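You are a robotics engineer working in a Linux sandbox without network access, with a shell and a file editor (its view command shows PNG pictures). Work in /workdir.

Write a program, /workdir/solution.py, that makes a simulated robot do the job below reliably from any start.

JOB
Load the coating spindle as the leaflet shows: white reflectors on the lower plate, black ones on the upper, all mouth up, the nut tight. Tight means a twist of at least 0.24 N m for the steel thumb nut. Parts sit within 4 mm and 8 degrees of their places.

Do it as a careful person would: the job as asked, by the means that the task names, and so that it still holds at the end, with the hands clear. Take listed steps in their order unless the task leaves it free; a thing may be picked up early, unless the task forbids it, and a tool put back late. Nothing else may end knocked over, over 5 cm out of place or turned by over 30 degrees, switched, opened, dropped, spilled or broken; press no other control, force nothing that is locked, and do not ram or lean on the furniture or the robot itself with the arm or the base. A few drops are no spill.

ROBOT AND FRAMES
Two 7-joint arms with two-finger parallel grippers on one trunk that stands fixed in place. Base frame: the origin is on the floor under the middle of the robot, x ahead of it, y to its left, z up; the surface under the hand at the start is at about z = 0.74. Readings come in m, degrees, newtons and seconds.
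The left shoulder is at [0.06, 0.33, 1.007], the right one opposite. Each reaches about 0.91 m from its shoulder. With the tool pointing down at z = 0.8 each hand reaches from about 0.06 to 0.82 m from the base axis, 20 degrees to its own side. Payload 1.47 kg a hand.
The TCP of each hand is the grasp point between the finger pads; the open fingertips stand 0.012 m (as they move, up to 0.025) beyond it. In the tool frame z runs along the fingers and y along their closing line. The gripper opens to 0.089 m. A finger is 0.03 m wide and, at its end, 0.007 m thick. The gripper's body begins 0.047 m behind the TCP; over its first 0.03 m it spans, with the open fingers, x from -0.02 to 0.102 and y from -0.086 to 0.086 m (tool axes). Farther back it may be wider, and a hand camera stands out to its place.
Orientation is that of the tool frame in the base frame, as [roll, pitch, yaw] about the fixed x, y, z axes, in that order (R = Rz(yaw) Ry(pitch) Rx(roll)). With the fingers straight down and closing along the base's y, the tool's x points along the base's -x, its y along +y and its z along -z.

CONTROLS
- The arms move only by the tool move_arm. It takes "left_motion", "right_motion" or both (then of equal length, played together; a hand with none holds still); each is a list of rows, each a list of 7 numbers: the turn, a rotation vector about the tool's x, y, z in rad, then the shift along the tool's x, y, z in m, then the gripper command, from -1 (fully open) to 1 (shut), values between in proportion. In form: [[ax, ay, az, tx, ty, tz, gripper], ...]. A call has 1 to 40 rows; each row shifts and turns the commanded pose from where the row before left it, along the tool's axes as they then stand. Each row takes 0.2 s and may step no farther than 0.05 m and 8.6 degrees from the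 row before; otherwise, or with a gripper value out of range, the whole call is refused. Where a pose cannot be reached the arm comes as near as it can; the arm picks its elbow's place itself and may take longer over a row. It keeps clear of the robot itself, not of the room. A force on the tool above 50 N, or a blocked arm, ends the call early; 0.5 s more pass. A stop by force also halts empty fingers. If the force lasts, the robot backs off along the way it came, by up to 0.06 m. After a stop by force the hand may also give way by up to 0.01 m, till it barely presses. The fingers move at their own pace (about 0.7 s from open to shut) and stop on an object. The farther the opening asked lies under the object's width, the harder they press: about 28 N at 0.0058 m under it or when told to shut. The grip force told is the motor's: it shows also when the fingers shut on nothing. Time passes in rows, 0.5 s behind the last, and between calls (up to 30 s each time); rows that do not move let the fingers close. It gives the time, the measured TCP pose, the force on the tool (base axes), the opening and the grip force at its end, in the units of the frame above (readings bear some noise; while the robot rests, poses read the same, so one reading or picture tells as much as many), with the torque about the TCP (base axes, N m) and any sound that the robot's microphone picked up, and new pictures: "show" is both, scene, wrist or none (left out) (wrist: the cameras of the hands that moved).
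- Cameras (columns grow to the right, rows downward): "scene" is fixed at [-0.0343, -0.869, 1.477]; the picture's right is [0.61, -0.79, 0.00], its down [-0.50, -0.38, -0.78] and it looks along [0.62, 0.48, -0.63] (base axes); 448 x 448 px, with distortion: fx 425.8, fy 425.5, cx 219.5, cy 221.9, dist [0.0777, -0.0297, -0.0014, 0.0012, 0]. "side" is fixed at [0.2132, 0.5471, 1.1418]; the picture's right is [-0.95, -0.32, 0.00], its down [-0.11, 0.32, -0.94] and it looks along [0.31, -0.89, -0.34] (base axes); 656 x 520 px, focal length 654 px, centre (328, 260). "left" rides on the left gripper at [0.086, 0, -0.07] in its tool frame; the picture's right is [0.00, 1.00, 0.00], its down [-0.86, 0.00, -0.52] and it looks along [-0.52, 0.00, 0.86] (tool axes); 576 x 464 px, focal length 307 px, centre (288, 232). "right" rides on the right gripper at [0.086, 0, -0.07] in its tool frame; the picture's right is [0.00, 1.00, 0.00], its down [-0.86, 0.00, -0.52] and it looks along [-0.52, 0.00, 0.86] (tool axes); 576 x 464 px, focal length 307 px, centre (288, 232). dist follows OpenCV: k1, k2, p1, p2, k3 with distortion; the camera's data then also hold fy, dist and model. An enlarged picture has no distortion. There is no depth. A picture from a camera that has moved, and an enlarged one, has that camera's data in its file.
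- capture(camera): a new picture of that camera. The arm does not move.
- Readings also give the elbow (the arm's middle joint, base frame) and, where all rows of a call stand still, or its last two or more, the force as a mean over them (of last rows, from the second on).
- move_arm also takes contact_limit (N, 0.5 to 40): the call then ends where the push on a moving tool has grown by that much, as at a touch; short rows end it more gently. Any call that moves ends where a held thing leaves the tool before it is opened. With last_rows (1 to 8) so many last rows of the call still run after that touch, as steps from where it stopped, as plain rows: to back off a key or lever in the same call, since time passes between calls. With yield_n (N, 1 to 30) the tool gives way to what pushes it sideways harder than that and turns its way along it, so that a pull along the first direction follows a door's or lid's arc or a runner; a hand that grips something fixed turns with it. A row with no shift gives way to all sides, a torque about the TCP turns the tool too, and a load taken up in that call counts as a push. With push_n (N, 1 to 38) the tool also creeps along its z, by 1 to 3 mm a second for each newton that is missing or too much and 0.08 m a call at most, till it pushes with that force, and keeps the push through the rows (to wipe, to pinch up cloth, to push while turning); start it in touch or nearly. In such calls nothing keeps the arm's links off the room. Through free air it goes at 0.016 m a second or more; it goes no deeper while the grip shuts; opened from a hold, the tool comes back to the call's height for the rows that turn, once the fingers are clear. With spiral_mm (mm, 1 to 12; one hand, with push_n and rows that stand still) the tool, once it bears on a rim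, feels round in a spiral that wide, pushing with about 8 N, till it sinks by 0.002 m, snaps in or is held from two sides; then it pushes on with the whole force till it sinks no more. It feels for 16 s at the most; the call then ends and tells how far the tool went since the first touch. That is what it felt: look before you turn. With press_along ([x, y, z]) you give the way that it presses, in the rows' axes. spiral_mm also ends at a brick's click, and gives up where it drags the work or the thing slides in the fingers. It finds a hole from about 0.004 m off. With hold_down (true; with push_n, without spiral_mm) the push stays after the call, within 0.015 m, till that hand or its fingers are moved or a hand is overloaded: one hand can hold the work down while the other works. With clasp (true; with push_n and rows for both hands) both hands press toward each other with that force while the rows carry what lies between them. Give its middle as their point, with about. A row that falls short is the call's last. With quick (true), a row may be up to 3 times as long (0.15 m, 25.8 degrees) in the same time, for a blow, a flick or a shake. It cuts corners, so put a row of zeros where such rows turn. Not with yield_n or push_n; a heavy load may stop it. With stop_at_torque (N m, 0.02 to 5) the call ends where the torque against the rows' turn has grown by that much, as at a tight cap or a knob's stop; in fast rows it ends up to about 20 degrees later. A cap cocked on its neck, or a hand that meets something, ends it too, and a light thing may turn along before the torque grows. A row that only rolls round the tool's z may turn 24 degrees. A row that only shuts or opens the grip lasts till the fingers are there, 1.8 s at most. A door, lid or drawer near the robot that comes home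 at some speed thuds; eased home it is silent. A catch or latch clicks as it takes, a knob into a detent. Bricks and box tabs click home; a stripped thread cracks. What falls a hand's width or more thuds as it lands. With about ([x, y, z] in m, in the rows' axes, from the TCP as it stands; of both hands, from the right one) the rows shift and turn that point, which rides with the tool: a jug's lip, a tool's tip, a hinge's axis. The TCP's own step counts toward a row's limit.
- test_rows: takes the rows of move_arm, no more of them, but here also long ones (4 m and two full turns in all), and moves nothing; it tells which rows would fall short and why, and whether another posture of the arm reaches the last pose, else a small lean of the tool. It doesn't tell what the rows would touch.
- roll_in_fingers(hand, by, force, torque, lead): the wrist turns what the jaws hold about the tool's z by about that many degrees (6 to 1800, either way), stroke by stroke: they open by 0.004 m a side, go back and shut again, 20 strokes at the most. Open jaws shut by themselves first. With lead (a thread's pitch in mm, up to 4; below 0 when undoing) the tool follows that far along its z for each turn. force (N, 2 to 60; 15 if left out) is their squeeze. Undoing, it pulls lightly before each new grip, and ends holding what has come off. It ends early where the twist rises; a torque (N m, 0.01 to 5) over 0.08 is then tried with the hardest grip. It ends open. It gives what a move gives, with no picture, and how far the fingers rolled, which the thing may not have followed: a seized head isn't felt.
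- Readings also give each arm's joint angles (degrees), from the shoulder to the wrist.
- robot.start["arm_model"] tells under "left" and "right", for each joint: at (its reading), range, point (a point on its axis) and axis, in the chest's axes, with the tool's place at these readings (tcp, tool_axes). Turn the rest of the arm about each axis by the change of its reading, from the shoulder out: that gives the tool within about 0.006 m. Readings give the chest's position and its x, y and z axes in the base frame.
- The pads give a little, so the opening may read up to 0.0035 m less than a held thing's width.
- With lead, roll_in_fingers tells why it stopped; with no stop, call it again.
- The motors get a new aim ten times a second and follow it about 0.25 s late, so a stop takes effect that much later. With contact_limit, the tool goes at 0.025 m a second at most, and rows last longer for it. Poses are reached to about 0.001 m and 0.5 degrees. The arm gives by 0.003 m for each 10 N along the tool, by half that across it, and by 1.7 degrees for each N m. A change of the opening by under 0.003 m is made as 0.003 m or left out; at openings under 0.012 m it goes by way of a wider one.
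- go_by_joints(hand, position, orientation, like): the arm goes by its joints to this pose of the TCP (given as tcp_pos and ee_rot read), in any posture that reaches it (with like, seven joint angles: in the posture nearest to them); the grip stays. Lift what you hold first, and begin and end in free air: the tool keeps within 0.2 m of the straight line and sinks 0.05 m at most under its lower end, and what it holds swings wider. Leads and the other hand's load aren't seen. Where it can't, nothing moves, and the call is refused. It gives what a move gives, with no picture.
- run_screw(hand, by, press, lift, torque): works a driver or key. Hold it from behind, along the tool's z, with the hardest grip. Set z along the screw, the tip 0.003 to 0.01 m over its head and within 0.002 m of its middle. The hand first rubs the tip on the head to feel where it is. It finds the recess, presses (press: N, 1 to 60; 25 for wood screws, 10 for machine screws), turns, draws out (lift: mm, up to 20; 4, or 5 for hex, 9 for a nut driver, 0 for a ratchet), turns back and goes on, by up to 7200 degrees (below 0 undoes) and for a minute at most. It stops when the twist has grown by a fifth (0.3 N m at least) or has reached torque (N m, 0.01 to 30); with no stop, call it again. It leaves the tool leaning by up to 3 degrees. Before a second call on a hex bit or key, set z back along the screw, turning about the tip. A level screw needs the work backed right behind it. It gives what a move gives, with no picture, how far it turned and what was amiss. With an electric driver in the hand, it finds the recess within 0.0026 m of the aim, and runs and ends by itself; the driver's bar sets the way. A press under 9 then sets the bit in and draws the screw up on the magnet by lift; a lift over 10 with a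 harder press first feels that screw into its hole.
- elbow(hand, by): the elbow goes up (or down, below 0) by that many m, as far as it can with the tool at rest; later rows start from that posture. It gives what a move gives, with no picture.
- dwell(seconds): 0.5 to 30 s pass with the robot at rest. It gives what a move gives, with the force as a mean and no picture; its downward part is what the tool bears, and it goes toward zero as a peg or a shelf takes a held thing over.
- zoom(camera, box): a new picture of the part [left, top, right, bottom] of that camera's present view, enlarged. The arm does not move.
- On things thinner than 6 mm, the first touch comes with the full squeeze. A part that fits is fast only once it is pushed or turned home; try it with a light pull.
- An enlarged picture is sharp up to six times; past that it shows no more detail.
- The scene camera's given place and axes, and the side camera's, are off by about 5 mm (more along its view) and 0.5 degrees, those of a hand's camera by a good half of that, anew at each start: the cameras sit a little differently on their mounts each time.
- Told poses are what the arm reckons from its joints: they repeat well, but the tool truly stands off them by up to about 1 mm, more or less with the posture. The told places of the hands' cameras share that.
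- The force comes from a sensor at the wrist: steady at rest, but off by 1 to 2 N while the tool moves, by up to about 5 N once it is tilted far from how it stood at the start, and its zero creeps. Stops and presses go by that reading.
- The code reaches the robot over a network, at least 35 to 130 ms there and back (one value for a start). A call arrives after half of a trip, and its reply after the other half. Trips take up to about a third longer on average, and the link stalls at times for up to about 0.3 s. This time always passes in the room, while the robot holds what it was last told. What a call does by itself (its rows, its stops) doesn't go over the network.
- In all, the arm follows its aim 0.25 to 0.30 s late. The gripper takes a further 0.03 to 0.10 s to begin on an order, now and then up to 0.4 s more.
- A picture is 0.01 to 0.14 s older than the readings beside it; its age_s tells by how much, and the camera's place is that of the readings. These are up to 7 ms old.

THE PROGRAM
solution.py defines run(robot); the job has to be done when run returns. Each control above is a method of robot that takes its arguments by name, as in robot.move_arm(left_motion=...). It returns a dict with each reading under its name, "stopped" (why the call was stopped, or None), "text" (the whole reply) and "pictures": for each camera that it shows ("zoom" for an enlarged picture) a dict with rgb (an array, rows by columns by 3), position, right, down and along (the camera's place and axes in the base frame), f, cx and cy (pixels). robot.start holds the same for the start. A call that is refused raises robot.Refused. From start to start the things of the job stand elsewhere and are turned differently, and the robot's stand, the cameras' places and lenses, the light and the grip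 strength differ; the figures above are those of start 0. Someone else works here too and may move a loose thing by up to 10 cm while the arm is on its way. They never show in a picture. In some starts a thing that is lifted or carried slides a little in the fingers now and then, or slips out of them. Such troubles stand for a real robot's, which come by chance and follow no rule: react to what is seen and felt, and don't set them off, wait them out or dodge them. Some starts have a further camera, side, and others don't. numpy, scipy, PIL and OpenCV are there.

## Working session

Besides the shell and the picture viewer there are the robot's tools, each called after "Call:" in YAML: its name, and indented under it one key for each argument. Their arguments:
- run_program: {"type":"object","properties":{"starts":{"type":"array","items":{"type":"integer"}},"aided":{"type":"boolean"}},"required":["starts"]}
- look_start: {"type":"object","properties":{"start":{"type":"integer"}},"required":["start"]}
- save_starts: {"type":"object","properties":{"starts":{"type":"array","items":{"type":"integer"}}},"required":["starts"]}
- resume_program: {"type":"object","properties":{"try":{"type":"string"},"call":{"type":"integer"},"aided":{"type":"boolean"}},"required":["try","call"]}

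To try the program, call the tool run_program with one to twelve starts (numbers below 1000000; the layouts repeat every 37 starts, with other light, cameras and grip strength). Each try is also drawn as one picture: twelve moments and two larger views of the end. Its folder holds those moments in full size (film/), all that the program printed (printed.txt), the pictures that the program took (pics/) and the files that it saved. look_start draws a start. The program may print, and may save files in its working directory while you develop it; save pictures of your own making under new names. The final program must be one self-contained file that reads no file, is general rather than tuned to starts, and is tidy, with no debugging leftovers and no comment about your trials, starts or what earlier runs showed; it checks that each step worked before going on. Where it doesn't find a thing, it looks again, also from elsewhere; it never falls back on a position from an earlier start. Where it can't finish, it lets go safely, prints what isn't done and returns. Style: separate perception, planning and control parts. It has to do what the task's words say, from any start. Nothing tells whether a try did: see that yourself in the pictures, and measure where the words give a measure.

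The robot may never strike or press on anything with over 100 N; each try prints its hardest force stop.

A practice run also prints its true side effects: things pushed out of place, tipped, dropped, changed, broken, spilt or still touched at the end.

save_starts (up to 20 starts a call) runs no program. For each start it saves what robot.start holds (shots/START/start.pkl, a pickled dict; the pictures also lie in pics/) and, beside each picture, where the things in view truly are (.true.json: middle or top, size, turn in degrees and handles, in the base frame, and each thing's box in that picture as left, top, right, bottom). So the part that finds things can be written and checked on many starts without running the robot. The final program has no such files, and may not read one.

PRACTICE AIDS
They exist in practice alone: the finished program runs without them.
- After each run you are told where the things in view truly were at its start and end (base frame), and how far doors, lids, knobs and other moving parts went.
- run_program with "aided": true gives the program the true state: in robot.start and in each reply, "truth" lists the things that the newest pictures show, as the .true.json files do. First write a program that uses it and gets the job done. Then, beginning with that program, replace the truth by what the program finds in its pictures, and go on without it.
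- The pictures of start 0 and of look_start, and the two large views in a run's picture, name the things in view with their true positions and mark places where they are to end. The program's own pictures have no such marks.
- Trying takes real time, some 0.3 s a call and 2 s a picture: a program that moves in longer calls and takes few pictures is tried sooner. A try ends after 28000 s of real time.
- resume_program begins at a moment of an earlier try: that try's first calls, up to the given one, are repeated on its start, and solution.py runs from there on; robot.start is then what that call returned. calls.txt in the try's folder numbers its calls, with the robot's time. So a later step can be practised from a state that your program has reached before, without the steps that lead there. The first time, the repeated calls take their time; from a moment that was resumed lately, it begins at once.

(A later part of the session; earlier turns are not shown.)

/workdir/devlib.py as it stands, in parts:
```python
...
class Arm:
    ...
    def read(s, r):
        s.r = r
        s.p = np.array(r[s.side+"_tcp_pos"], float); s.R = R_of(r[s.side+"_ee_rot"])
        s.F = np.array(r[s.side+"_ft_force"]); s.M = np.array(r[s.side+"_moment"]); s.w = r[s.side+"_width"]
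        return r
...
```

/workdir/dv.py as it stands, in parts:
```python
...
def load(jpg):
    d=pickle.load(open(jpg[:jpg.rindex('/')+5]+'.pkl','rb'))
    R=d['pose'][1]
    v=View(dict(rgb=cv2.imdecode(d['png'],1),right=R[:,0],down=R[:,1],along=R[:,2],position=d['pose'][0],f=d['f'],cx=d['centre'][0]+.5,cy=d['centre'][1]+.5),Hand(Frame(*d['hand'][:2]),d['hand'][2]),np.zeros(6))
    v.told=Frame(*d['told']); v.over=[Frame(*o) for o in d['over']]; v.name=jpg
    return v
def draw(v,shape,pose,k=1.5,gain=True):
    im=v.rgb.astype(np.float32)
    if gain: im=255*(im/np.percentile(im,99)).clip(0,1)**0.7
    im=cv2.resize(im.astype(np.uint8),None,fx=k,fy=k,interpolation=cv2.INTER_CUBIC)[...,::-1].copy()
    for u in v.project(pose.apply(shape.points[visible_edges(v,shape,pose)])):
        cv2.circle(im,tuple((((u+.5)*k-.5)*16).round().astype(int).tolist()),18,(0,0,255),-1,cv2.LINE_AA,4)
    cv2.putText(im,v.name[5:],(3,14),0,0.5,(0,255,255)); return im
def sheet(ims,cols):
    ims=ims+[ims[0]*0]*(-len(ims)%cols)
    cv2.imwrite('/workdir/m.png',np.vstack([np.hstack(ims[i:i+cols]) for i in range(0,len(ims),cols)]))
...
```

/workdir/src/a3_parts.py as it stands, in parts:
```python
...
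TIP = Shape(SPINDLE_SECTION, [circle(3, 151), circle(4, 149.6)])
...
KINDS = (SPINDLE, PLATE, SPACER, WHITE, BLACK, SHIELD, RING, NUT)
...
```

```bash
cd /workdir && grep "GONE\|NO MOVE" runs/013_start0/log.txt; grep "held \[\|mark \[\|lower\|seated \[" runs/013_start0/log.txt | cut -c1-150 | tail -n 50; tail -n 5 runs/013_start0/calls.txt | cut -c1-200; cat > /tmp/r.py <<'E'
exec(open('dv.py').read())
D='runs/013_start0/'
ims=[]
for f in sorted(glob.glob(D+'*.jpg'))[-11:]:
    v=load(f); n=f.split('/')[-1][5:-4]
    sh=TIP if n=='mark' else [k for k in KINDS if k.name.replace(' ','_') in n][0].shape
    ims.append(draw(v,sh,v.over[0],1))
sheet(ims[:12],3)
E
python3 /tmp/r.py
```

```text
 139.6 #77    lower False [-0.36 -0.36 -0.77  0.09  0.04  0.  ] F [ 0.2 -0.3  1.6] [0.04, -0.02, 0.01]
 141.8 #79    seated [  1.25  -0.45   0.     0.    -0.   -29.19] 0.54
 154.8 #88    held [-0.62 -0.29  0.93  0.07  0.2   0.02] world [-0.3  -0.36 -1.06  0.2   0.07 -0.  ] 0.62 168
 154.8 #88    mark [-2.39 -0.41 -0.    0.   -0.   -0.01] 0.64 60
 160.6 #94    lower False [-0.01 -0.31 -1.17 -0.   -0.12 -0.05] F [0.  0.1 1. ] [0.05, 0.03, 0.0]
 162.8 #96    seated [   0.5    0.4    0.     0.     0.  -104.5] 0.58
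 177.8 #108    held [-1.37 -0.49  1.29  0.06 -0.08  0.  ] world [-1.2   0.82 -1.29  0.08  0.06 -0.  ] 0.60 166
 177.8 #108    mark [ 0.32  0.62  0.    0.   -0.   -0.  ] 0.68 62
 181.1 #111    lower False [ 0.31  0.31 -1.09 -0.23  0.04 -0.1 ] F [-0.7 -0.1  1.6] [0.02, 0.01, -0.01]
 183.3 #113    seated [ 0.76  0.23 -0.    0.    0.   46.59] 0.53
 198.2 #124    held [-1.31 -0.21  1.68  0.03 -0.11 -0.  ] world [-1.33 -0.14 -1.68 -0.    0.11 -0.  ] 0.62 165
 198.2 #124    mark [-1.76  1.41 -0.    0.   -0.    0.  ] 0.69 62
 201.3 #127    lower False [ 0.07 -0.55 -1.68  0.09  0.14 -0.  ] F [-0.1 -0.1  1.6] [0.07, 0.0, -0.01]
 203.5 #129    seated [ 0.55 -0.11  0.    0.   -0.   15.08] 0.55
 216.4 #139    held [ 0.08 -0.47 -0.01 -0.03 -0.01  0.52] world [ 0.14  0.46  0.03  0.11 -0.   -0.51] 0.55 226
 216.4 #139    mark [-0.23 -0.1  -0.    0.    0.    0.  ] 0.54 48
 226.6 #146    lower False [-0.52 -0.1   0.23  0.   -0.09  0.06] F [ 1.2 -0.7  3.9] [0.1, 0.03, 0.0]
 229.7 #148    seated [-0.62  0.3   0.    0.    0.   -0.71] 0.51
 248.4 #161    held [-0.48  0.51  0.26  0.27  0.12 -0.  ] world [-0.48 -0.51 -0.26  0.27 -0.12 -0.  ] 0.63 76
 248.4 #161    mark [-0.21 -0.22 -0.    0.   -0.    0.1 ] 0.74 48
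 253.5 #164    lower False [ 0.06 -0.39 -0.46  0.17 -0.02 -0.  ] F [0.1 0.1 1.3] [0.05, -0.02, 0.0]
 255.9 #166    seated [   0.39    0.17   -0.     -0.     -0.   -132.94] 0.57
 270.2 #177    held [-1.17  0.2   1.63  0.2  -0.11 -0.  ] world [-1.07 -0.5  -1.64  0.16  0.16  0.  ] 0.61 169
 270.2 #177    mark [-0.23 -0.44 -0.    0.   -0.   -0.  ] 0.68 62
 273.4 #180    lower False [-0.04  0.06 -1.43 -0.05 -0.21  0.  ] F [-0.5 -0.1  0.3] [0.03, 0.02, -0.01]
 275.9 #182    seated [  0.29  -0.17  -0.    -0.    -0.   -14.7 ] 0.42
 290.5 #192    held [-1.02 -0.13  1.27  0.13 -0.07  0.  ] world [-1.02  0.13 -1.27  0.13  0.07 -0.  ] 0.60 154
 290.5 #192    mark [ 0.09  0.24 -0.    0.   -0.    0.  ] 0.72 62
 294.9 #195    lower True [ 0.68  0.84  3.73 -0.17  0.07  0.  ] F [-0.3  0.1  0. ] [0.06, 0.01, -0.01]
 295.9 #196    lower False [-0.02  0.14 -1.07 -0.17  0.07  0.  ] F [ 0.  -0.1  0.6] [0.04, 0.02, -0.01]
 298.1 #198    seated [  0.4    0.17  -0.     0.     0.   -35.08] 0.49
 312.8 #209    held [-1.31 -0.35  1.11  0.16 -0.06  0.  ] world [-1.18  0.68 -1.11  0.17  0.02 -0.  ] 0.66 159
 312.8 #209    mark [-0.   -1.12  0.    0.   -0.   -0.  ] 0.70 62
 316.0 #212    lower False [ 0.44  0.07 -1.22 -0.1  -0.22 -0.  ] F [-0.3 -0.1  1. ] [0.07, 0.0, -0.01]
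 318.2 #214    seated [  1.26   0.57  -0.     0.     0.   -15.88] 0.45
 332.4 #224    held [-1.68 -0.61  1.09  0.12 -0.04  0.03] world [-1.47 -0.14 -1.48  0.08  0.1  -0.  ] 0.65 167
 332.4 #224    mark [ 1.37 -0.45 -0.    0.   -0.    0.  ] 0.65 60
 337.3 #228    lower False [-0.49 -0.08 -1.88 -0.25 -0.1  -0.06] F [ 0.  -0.7  1.5] [0.06, 0.04, -0.01]
 339.5 #230    seated [  0.45   0.27  -0.    -0.     0.   -59.53] 0.44
 352.7 #240    held [-0.33 -0.25  0.34  0.01 -0.1   0.  ] world [-0.33  0.25 -0.34  0.01  0.1  -0.  ] 0.61 123
 352.7 #240    mark [-0.09  0.01 -0.    0.   -0.   -0.35] 0.67 48
 361.5 #247    lower False [ 0.21  0.27 -0.14 -0.09 -0.2   0.  ] F [-1.2 -0.2  3. ] [0.09, 0.07, 0.01]
 363.7 #249    seated [ 0.8   0.39  0.    0.    0.   32.82] 0.62
 377.8 #259    held [-0.07  0.21  0.01  0.09  0.02 -0.  ] world [-0.07 -0.21 -0.01  0.09 -0.02  0.  ] 0.65 101
 377.8 #259    mark [-0.18  0.11 -0.    0.   -0.   -0.02] 0.74 48
 385.6 #266    lower False [ 0.23 -0.33  0.09  0.09 -0.02 -0.  ] F [-0.4  0.1  3.2] [0.06, 0.09, -0.01]
 387.8 #268    seated [ 0.25 -0.09 -0.   -0.   -0.   27.77] 0.62
 403.3 #281    held [-0.74 -0.66  0.17 -0.01  0.18 -0.  ] world [-0.74  0.66 -0.17 -0.01 -0.18  0.  ] 0.57 77
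 403.3 #281    mark [-0.3   0.22 -0.    0.   -0.    0.01] 0.64 48
 406.4 #284    lower True [ 0.73 -0.11  8.14 -0.21 -0.28 -0.  ] F [ 0.9  0.1 -0.3] [0.02, 0.03, 0.0]
350 403.4 s zoom
351 403.5 s zoom
352 404.3 s move_arm
353 405.1 s move_arm
354 406.4 s move_arm
```

View /workdir/m.png

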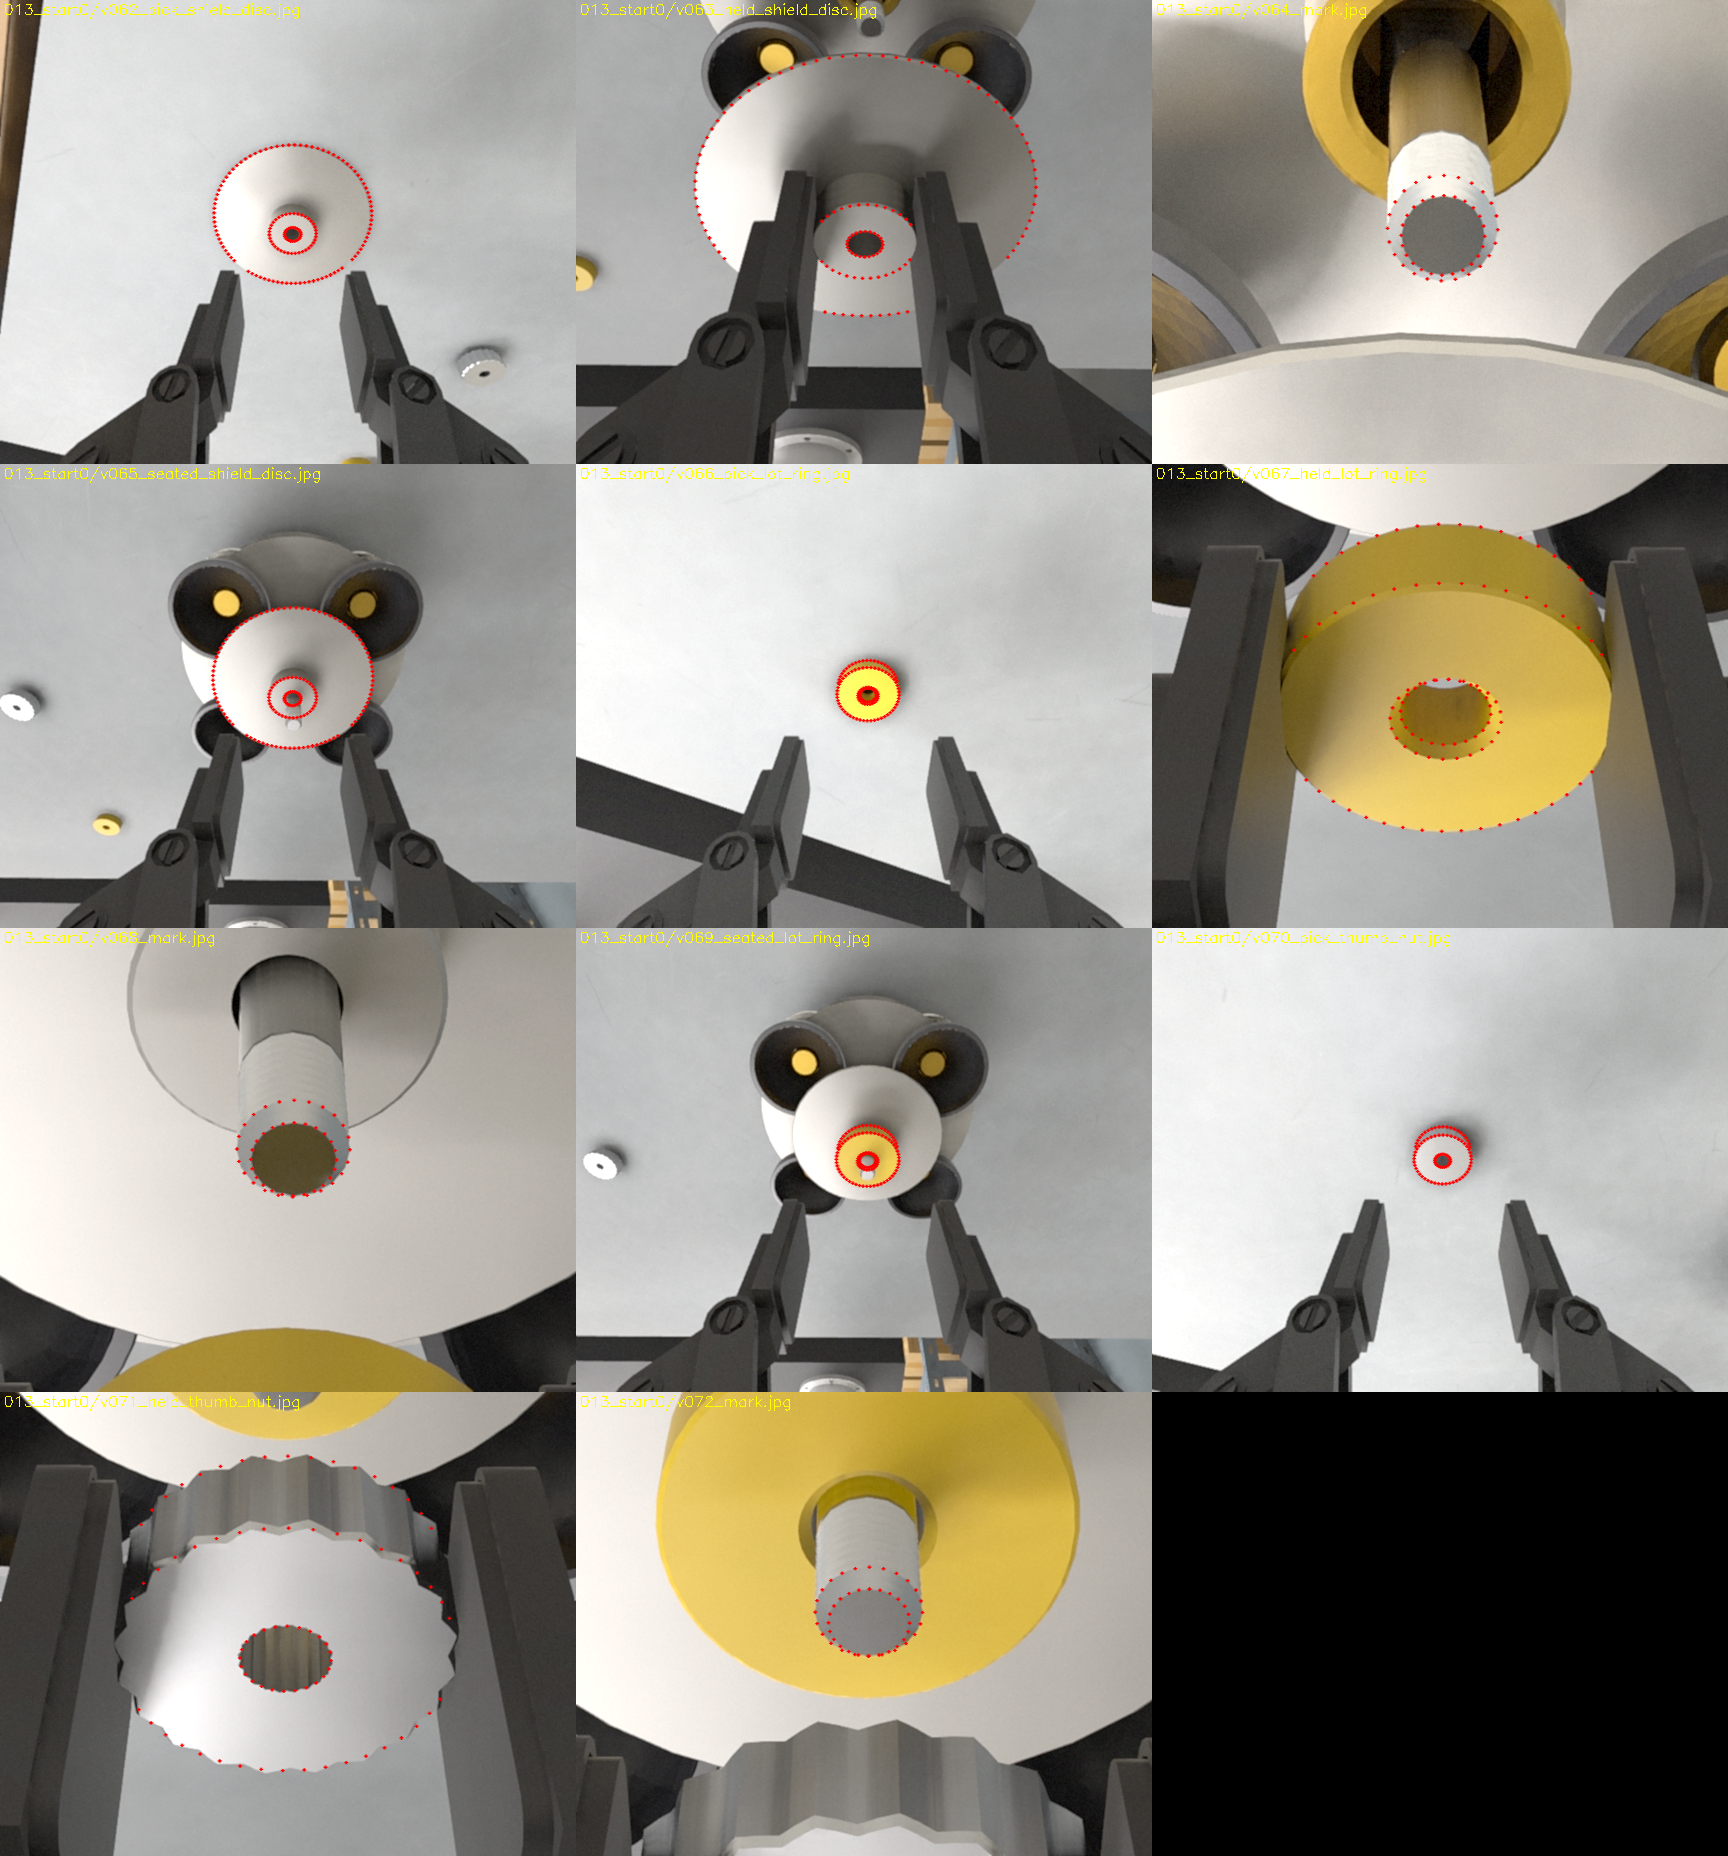

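```bash
cd /workdir && wc -l src/*.py && cat build.sh && ls runs
```

```text
   42 src/a2_shapes.py
  177 src/a3_parts.py
   88 src/a_geometry.py
  264 src/b2_spot.py
  107 src/b_view.py
   60 src/c_kin.py
  256 src/d_plan.py
  161 src/e_arm.py
  172 src/f_job.py
   20 src/z_debug.py
 1347 total
#!/bin/bash
cd /workdir
F="src/a_geometry.py src/a2_shapes.py src/a3_parts.py src/b_view.py src/b2_spot.py src/c_kin.py src/d_plan.py src/e_arm.py src/f_job.py"
if [ "$1" = final ]; then cat $F | grep -v '#DBG' > solution.py; else cat $F src/z_debug.py $1 > solution.py; fi
python3 -m py_compile solution.py && wc -l solution.py
003_start0
004_start0
005_start0
006_start0
007_start0
008_start0
009_start0
010_start0
010_start1
010_start12
010_start22
010_start3
010_start4
011_start0
012_start0
013_start0
```

```bash
cd /workdir && cat src/a_geometry.py src/a2_shapes.py src/a3_parts.py
```

```text
"""Load the coating spindle in the order of its leaflet.

The file has four parts: geometry (frames and the shapes of the parts), perception, planning, and
control (the arm's moves and the job itself). Lengths are in metres and angles in degrees, except
that the shapes are written in millimetres and joint vectors are in radians.
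"""
from copy import copy
from dataclasses import dataclass, field, replace
from functools import lru_cache

import cv2
import numpy as np
from scipy.optimize import least_squares
from scipy.spatial.transform import Rotation

# ======================================================================================== geometry

MM = 1e-3
UP = np.array([0.0, 0.0, 1.0])


def turn(axis, degrees):
    return Rotation.from_euler(axis, degrees, degrees=True).as_matrix()


def wrap(degrees, period=360.0):
    return (degrees + period / 2) % period - period / 2


def bearing(vector):
    return float(np.degrees(np.arctan2(vector[1], vector[0])))


def toward(degrees):
    angle = np.radians(degrees)
    return np.stack([np.cos(angle), np.sin(angle), 0 * angle], -1)


@dataclass(frozen=True)
class Frame:
    """A place p and an orientation R."""
    p: np.ndarray
    R: np.ndarray = field(default_factory=lambda: np.eye(3))

    def __matmul__(self, other):
        return Frame(self.apply(other.p), self.R @ other.R)

    def apply(self, points):
        return np.asarray(points) @ self.R.T + self.p

    def local(self, points):
        return (np.asarray(points) - self.p) @ self.R

    def inverse(self):
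        return Frame(-self.R.T @ self.p, self.R.T)

    def shifted(self, by):
        return Frame(self.p + by, self.R)

    def nudged(self, step):
        """Shifted by step[:3] and turned about its own origin by the rotation vector step[3:]."""
        return Frame(self.p + step[:3], Rotation.from_rotvec(step[3:6]).as_matrix() @ self.R)

    @property
    def lean(self):
        return float(np.degrees(np.arccos(np.clip(self.R[2, 2], -1, 1))))

    @property
    def yaw(self):
        return bearing(self.R[:, 0])


ORIGIN = Frame(np.zeros(3))


def angle_between(a, b):
    return float(np.degrees(np.arccos(np.clip((np.trace(a.R @ b.R.T) - 1) / 2, -1, 1))))


def tool_axes(heading, tilt):
    """The tool with its camera toward heading, and its fingers tilted that way from straight down."""
    angles = np.stack(np.broadcast_arrays(180.0, -np.asarray(tilt), heading), -1)
    return Rotation.from_euler("xyz", angles, degrees=True).as_matrix()


def heading_and_tilt(R):
    return bearing(R[:, 1]) + 90, float(np.degrees(np.arctan2(R[2, 0], -R[2, 2])))


def circle(radius, z, centre=(0.0, 0.0)):
    """Points and tangents of a level circle."""
    angle = np.linspace(0, 2 * np.pi, int(np.clip(radius * 3, 24, 96)), endpoint=False)
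    out = np.c_[np.cos(angle), np.sin(angle), 0 * angle]
    return np.array([*centre, z]) + radius * out, np.cross(UP, out)


def segment(a, b, count=8):
    """Points and tangents of a straight edge, without its ends."""
    a, b = np.array(a, float), np.array(b, float)
    return a + np.linspace(0.12, 0.88, count)[:, None] * (b - a), np.tile((b - a) / np.linalg.norm(b - a), (count, 1))


def square(side, z):
    corners = [(x * side / 2, y * side / 2, z) for x, y in ((1, 1), (-1, 1), (-1, -1), (1, -1))]
    return [segment(corners[i - 1], corners[i]) for i in range(4)]


class Shape:
    """A turned part: its half section (radius, height) and the edges that show in pictures."""
    GRID = 10

    def __init__(self, section, edges):
        section = np.array(section, float)
        self.radius, self.height = section.max(0) * MM
        self.points = np.vstack([points for points, _ in edges]) * MM
        self.tangents = np.vstack([tangents for _, tangents in edges])
        self.edge_index = np.concatenate([[i] * len(points) for i, (points, _) in enumerate(edges)])
        cells = np.round(section * self.GRID).astype(np.int32)
        solid = cv2.fillPoly(np.zeros(cells.max(0)[::-1] + 3, np.uint8), [cells], 1)
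        self.solid = cv2.erode(solid, np.ones((3, 3), np.uint8)).astype(bool)

    def hides(self, points, eye):
        """Which of the points the part hides from the eye, all in the part's own frame."""
        rays = (eye - points) / np.linalg.norm(eye - points, axis=1, keepdims=True)
        steps = np.r_[np.geomspace(0.5, 4, 8), np.arange(5.5, 160, 1.5)]
        along = (points[:, None] / MM + steps[:, None] * rays[:, None]) * self.GRID
        r = np.minimum(np.hypot(along[..., 0], along[..., 1]).round().astype(int), self.solid.shape[1] - 1)
        z = np.clip(along[..., 2].round().astype(int), -1, self.solid.shape[0] - 1)
        return self.solid[z, r].any(1)


PEGS = np.array([(40, 40, 13), (40, -40, 13), (-40, 40, 13), (-40, -40, 13)]) * MM
PEG_EDGES = [circle(r, z, peg[:2] / MM) for peg in PEGS for r, z in ((7, 22), (8.5, 20.5))]
SPINDLE_SECTION = [(0, 0), (62, 0), (62, 14), (60, 16), (5, 16), (5, 105.5), (4, 112), (4, 149.6), (3, 151), (0, 151)]
TIP = Shape(SPINDLE_SECTION, [circle(3, 151), circle(4, 149.6)])
SHAFT = Shape(SPINDLE_SECTION, [circle(3, 151), circle(4, 149.6), *square(10.1, 105.5)])
PEG = Shape([(0, 0), (8.5, 0), (8.5, 7.5), (7, 9), (0, 9)], [circle(7, 9), circle(8.5, 7.5), circle(8.5, 0.1)])
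REFLECTOR = Shape([(9.2, 0), (12, 0), (12, 6), (26.4, 25), (26.4, 32.7), (26, 33), (23.9, 33), (23, 26), (9.2, 6.4)],
                  [circle(26.4, 32.7), circle(23.9, 33), circle(26.4, 25), circle(9.2, 6.4), circle(9.2, 0.1),
                   circle(12, 0.1)])


@dataclass(frozen=True, eq=False)
class Kind:
    """A kind of part; its frame has the origin in the middle of its foot and z up. In millimetres."""
    name: str
    count: int
    shape: Shape
    outline: tuple  # radius and height of the circle by which it is spotted
    columns: tuple  # (x, y, radius, top) of upright cylinders that enclose it
    grip: tuple = ()  # width, lowest height for the fingertips, how far above that they may cross the axis


SPINDLE = Kind("spindle", 1, Shape(SPINDLE_SECTION, [circle(62, 14), circle(60, 16), circle(62, 0)]),
               (61.5, 14.5), ((0, 0, 62, 16), (0, 0, 7.2, 108), (0, 0, 4, 151)))
PLATE = Kind("tier plate", 2,
             Shape([(0, 0), (13, 0), (13, 10), (74, 10), (74, 13), (13, 13), (13, 27), (0, 27)],
                   [circle(74, 13), circle(13, 27), *square(10.9, 27), *PEG_EDGES]),
             (74, 13), ((0, 0, 74, 13), (0, 0, 13, 27), *((*peg[:2] / MM, 8.5, 22) for peg in PEGS)),
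             (26, 14.7, 3))
SPACER = Kind("brass spacer", 2,
              Shape([(7.7, 0), (12, 0), (12, 21.4), (11.4, 22), (8.7, 22), (7.7, 21)],
                    [circle(12, 21.4), circle(8.7, 22), circle(7.7, 21), circle(12, 0.5)]),
              (12, 21.4), ((0, 0, 12, 22),), (24, 4, 4))
WHITE = Kind("white reflector", 4, REFLECTOR, (26.3, 32.8), ((0, 0, 26.5, 33),), (52, 12, 12))
BLACK = Kind("black reflector", 4, REFLECTOR, (26.3, 32.8), ((0, 0, 26.5, 33),), (52, 12, 12))
SHIELD = Kind("shield disc", 1,
              Shape([(4.4, 0), (45, 0), (45, 1.6), (44.6, 2), (13, 2), (13, 13.4), (12.4, 14), (4.4, 14)],
                    [circle(45, 1.6), circle(12.7, 13.7), circle(4.4, 14)]),
              (45, 1.6), ((0, 0, 45, 2), (0, 0, 13, 14)), (26, 3.4, 2.5))
RING = Kind("lot ring", 1,
            Shape([(4.5, 0), (17, 0), (17, 9.5), (16.5, 10), (5.5, 10), (4.5, 9)],
                  [circle(17, 9.5), circle(5.5, 10), circle(4.5, 9), circle(17, 0.5)]),
            (17, 9.5), ((0, 0, 17, 10),), (34, 1.5, 2))
NUT = Kind("thumb nut", 1,
           Shape([(4.15, 0), (10, 0), (10, 4), (15.5, 4), (15.5, 14), (4.15, 14)],
                 [circle(15.4, 13.8), circle(4.15, 14), circle(15.5, 4)]),
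           (15.4, 13.8), ((0, 0, 16, 14),), (31.5, 3.5, 2.5))
KINDS = (SPINDLE, PLATE, SPACER, WHITE, BLACK, SHIELD, RING, NUT)

# The leaflet's steps: each part, the height of its foot on the spindle in millimetres, and its peg if it has one.
STEPS = [(PLATE, 16, None), (SPACER, 43, None), *((WHITE, 29, peg) for peg in range(4)),
         (PLATE, 65, None), (SPACER, 92, None), *((BLACK, 78, peg) for peg in range(4)),
         (SHIELD, 114, None), (RING, 128, None), (NUT, 138, None)]


@dataclass(eq=False)
class Part:
    kind: Kind
    pose: Frame
    score: float = 1.0
    sightings: list = field(default_factory=list)

    def distance(self, point):
        return float(np.linalg.norm((self.pose.p - point)[:2]))

    def overlaps(self, other):
        return self.distance(other.pose.p) < self.kind.shape.radius + other.kind.shape.radius - 8 * MM

    def columns(self):
        """(x, y, radius, top) in the base frame."""
        local = np.array(self.kind.columns, float) * MM
        tops = self.pose.apply(local[:, [0, 1, 3]])
        return np.c_[tops[:, :2], local[:, 2], tops[:, 2]]

    def hides(self, points, eye):
        return self.kind.shape.hides(self.pose.local(points), self.pose.local(eye))


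FULL_OPENING = 0.0887


def fingertip(opening):
    """How far the fingertips stand beyond the TCP; they swing on links."""
    return (np.sqrt(55 ** 2 - (opening / MM / 2 - 8.9) ** 2) - 30) * MM


def hand_boxes(opening):
    """Boxes (lowest corner, highest corner) that enclose the hand, in the tool frame; fingers first."""
    half, tip = opening / MM / 2, fingertip(opening) / MM
    knuckle_y, knuckle_z = 56 + 0.7 * half, -38 - 0.66 * half
    finger = [((-15.5, half, tip - 46), (15.5, half + 7, tip)),
              ((-9, half, tip - 50), (9, half + 14, tip - 10)),
              ((-15, min(half, 13), tip - 72), (15, half + 22, tip - 39)),
              ((-9, half, knuckle_z - 22), (9, knuckle_y, knuckle_z + 12))]
    fingers = finger + [((a[0], -b[1], a[2]), (b[0], -a[1], b[2])) for a, b in finger]
    body = [((-24, -50, -62), (24, 50, -47)), ((-29, -52, -90), (29, 52, -62)), ((-38, -50, -200), (38, 50, -90))]
    fittings = [((-57, -18, -122), (-29, 18, -80)), ((71, -17, -97), (103, 17, -59)), ((38, -7, -135), (80, 7, -96))]
    return np.array(fingers + body + fittings) * MM


@dataclass
class Hand:
    """The hand at one moment, with what it holds."""
    pose: Frame
    opening: float
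    held: Part = None

    def hides(self, points, eye):
        boxes = hand_boxes(self.opening)[:8]
        start, rays = self.pose.local(eye), self.pose.local(points) - self.pose.local(eye)
        rays = np.where(np.abs(rays) < 1e-9, 1e-9, rays)[:, None]
        low, high = (boxes[:, 0] - 1.5 * MM - start) / rays, (boxes[:, 1] + 1.5 * MM - start) / rays
        enter, leave = np.minimum(low, high).max(2), np.maximum(low, high).min(2)
        hidden = ((enter < leave) & (enter < 1) & (leave > 0)).any(1)
        return hidden | self.held.hides(points, eye) if self.held else hidden



LEAFLET_WIDTH, LEAFLET_DEPTH, LEAFLET_HEIGHT, LEAFLET_SLOPE = 0.436, 0.2, 0.27, np.tan(np.radians(59))


class Scene:
    """What stands on the table. All of it counts as solid from its top down to the table."""

    def __init__(self, table):
        self.table = table
        self.leaflet = None
        self.spindle = None
        self.loaded = []
        self.loose = []

    def changed(self, without=(), loaded=()):
        other = copy(self)
        other.loose = [part for part in self.loose if part not in without]
        other.loaded = [part for part in self.loaded if part not in without] + list(loaded)
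        return other

    def next_seat(self):
        """The kind of part that the leaflet asks for next, and the pose in which it is to sit."""
        kind, height, peg = STEPS[len(self.loaded)]
        if peg is None:
            return kind, self.spindle.pose.shifted(height * MM * UP)
        plate = [part for part in self.loaded if part.kind is PLATE][-1]
        return kind, Frame(plate.pose.apply(PEGS[peg]))

    def fixtures(self):
        return [self.spindle] + self.loaded if self.spindle else []

    def ground(self, points, margin, parts=None):
        """The height of what stands under each point or within the margin beside it."""
        x, y = points[..., 0].astype(np.float32), points[..., 1].astype(np.float32)
        height = np.zeros_like(x)
        if self.leaflet:
            u, v = np.moveaxis(self.leaflet.local(points)[..., :2], -1, 0)
            over = (u > -margin) & (u < LEAFLET_DEPTH + margin) & (np.abs(v) < LEAFLET_WIDTH / 2 + margin)
            height[over] = self.table + np.minimum((u[over] + margin / 2) * LEAFLET_SLOPE, LEAFLET_HEIGHT)
        low, high = np.array([x.min(), y.min()]) - margin, np.array([x.max(), y.max()]) + margin
        for part in self.fixtures() + self.loose if parts is None else parts:
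            if part.distance(np.r_[np.clip(part.pose.p[:2], low, high), 0]) < part.kind.shape.radius:
                for cx, cy, radius, top in part.columns().astype(np.float32):
                    over = (x - cx) ** 2 + (y - cy) ** 2 < (radius + margin) ** 2
                    height[over] = np.maximum(height[over], top)
        return height

    def lift(self, points, margin):
        """By how much each set of points has to rise to clear all things by the margin (below 0: it does)."""
        return (self.ground(points, margin) + margin - points[..., 2]).max(-1)

    def is_free(self, place):
        """Whether neither the spindle nor the leaflet stands there."""
        return self.ground(place[None], 0.0, self.fixtures()[:1])[0] == 0

    def hides(self, points, eye):
        """Which points the spindle, its load or the leaflet hide from the eye."""
        rays = points[:, None] + np.linspace(0.03, 0.9, 40)[:, None] * (eye - points)[:, None]
        return (self.ground(rays, 0.0, self.fixtures()) > rays[..., 2]).any(1)
```

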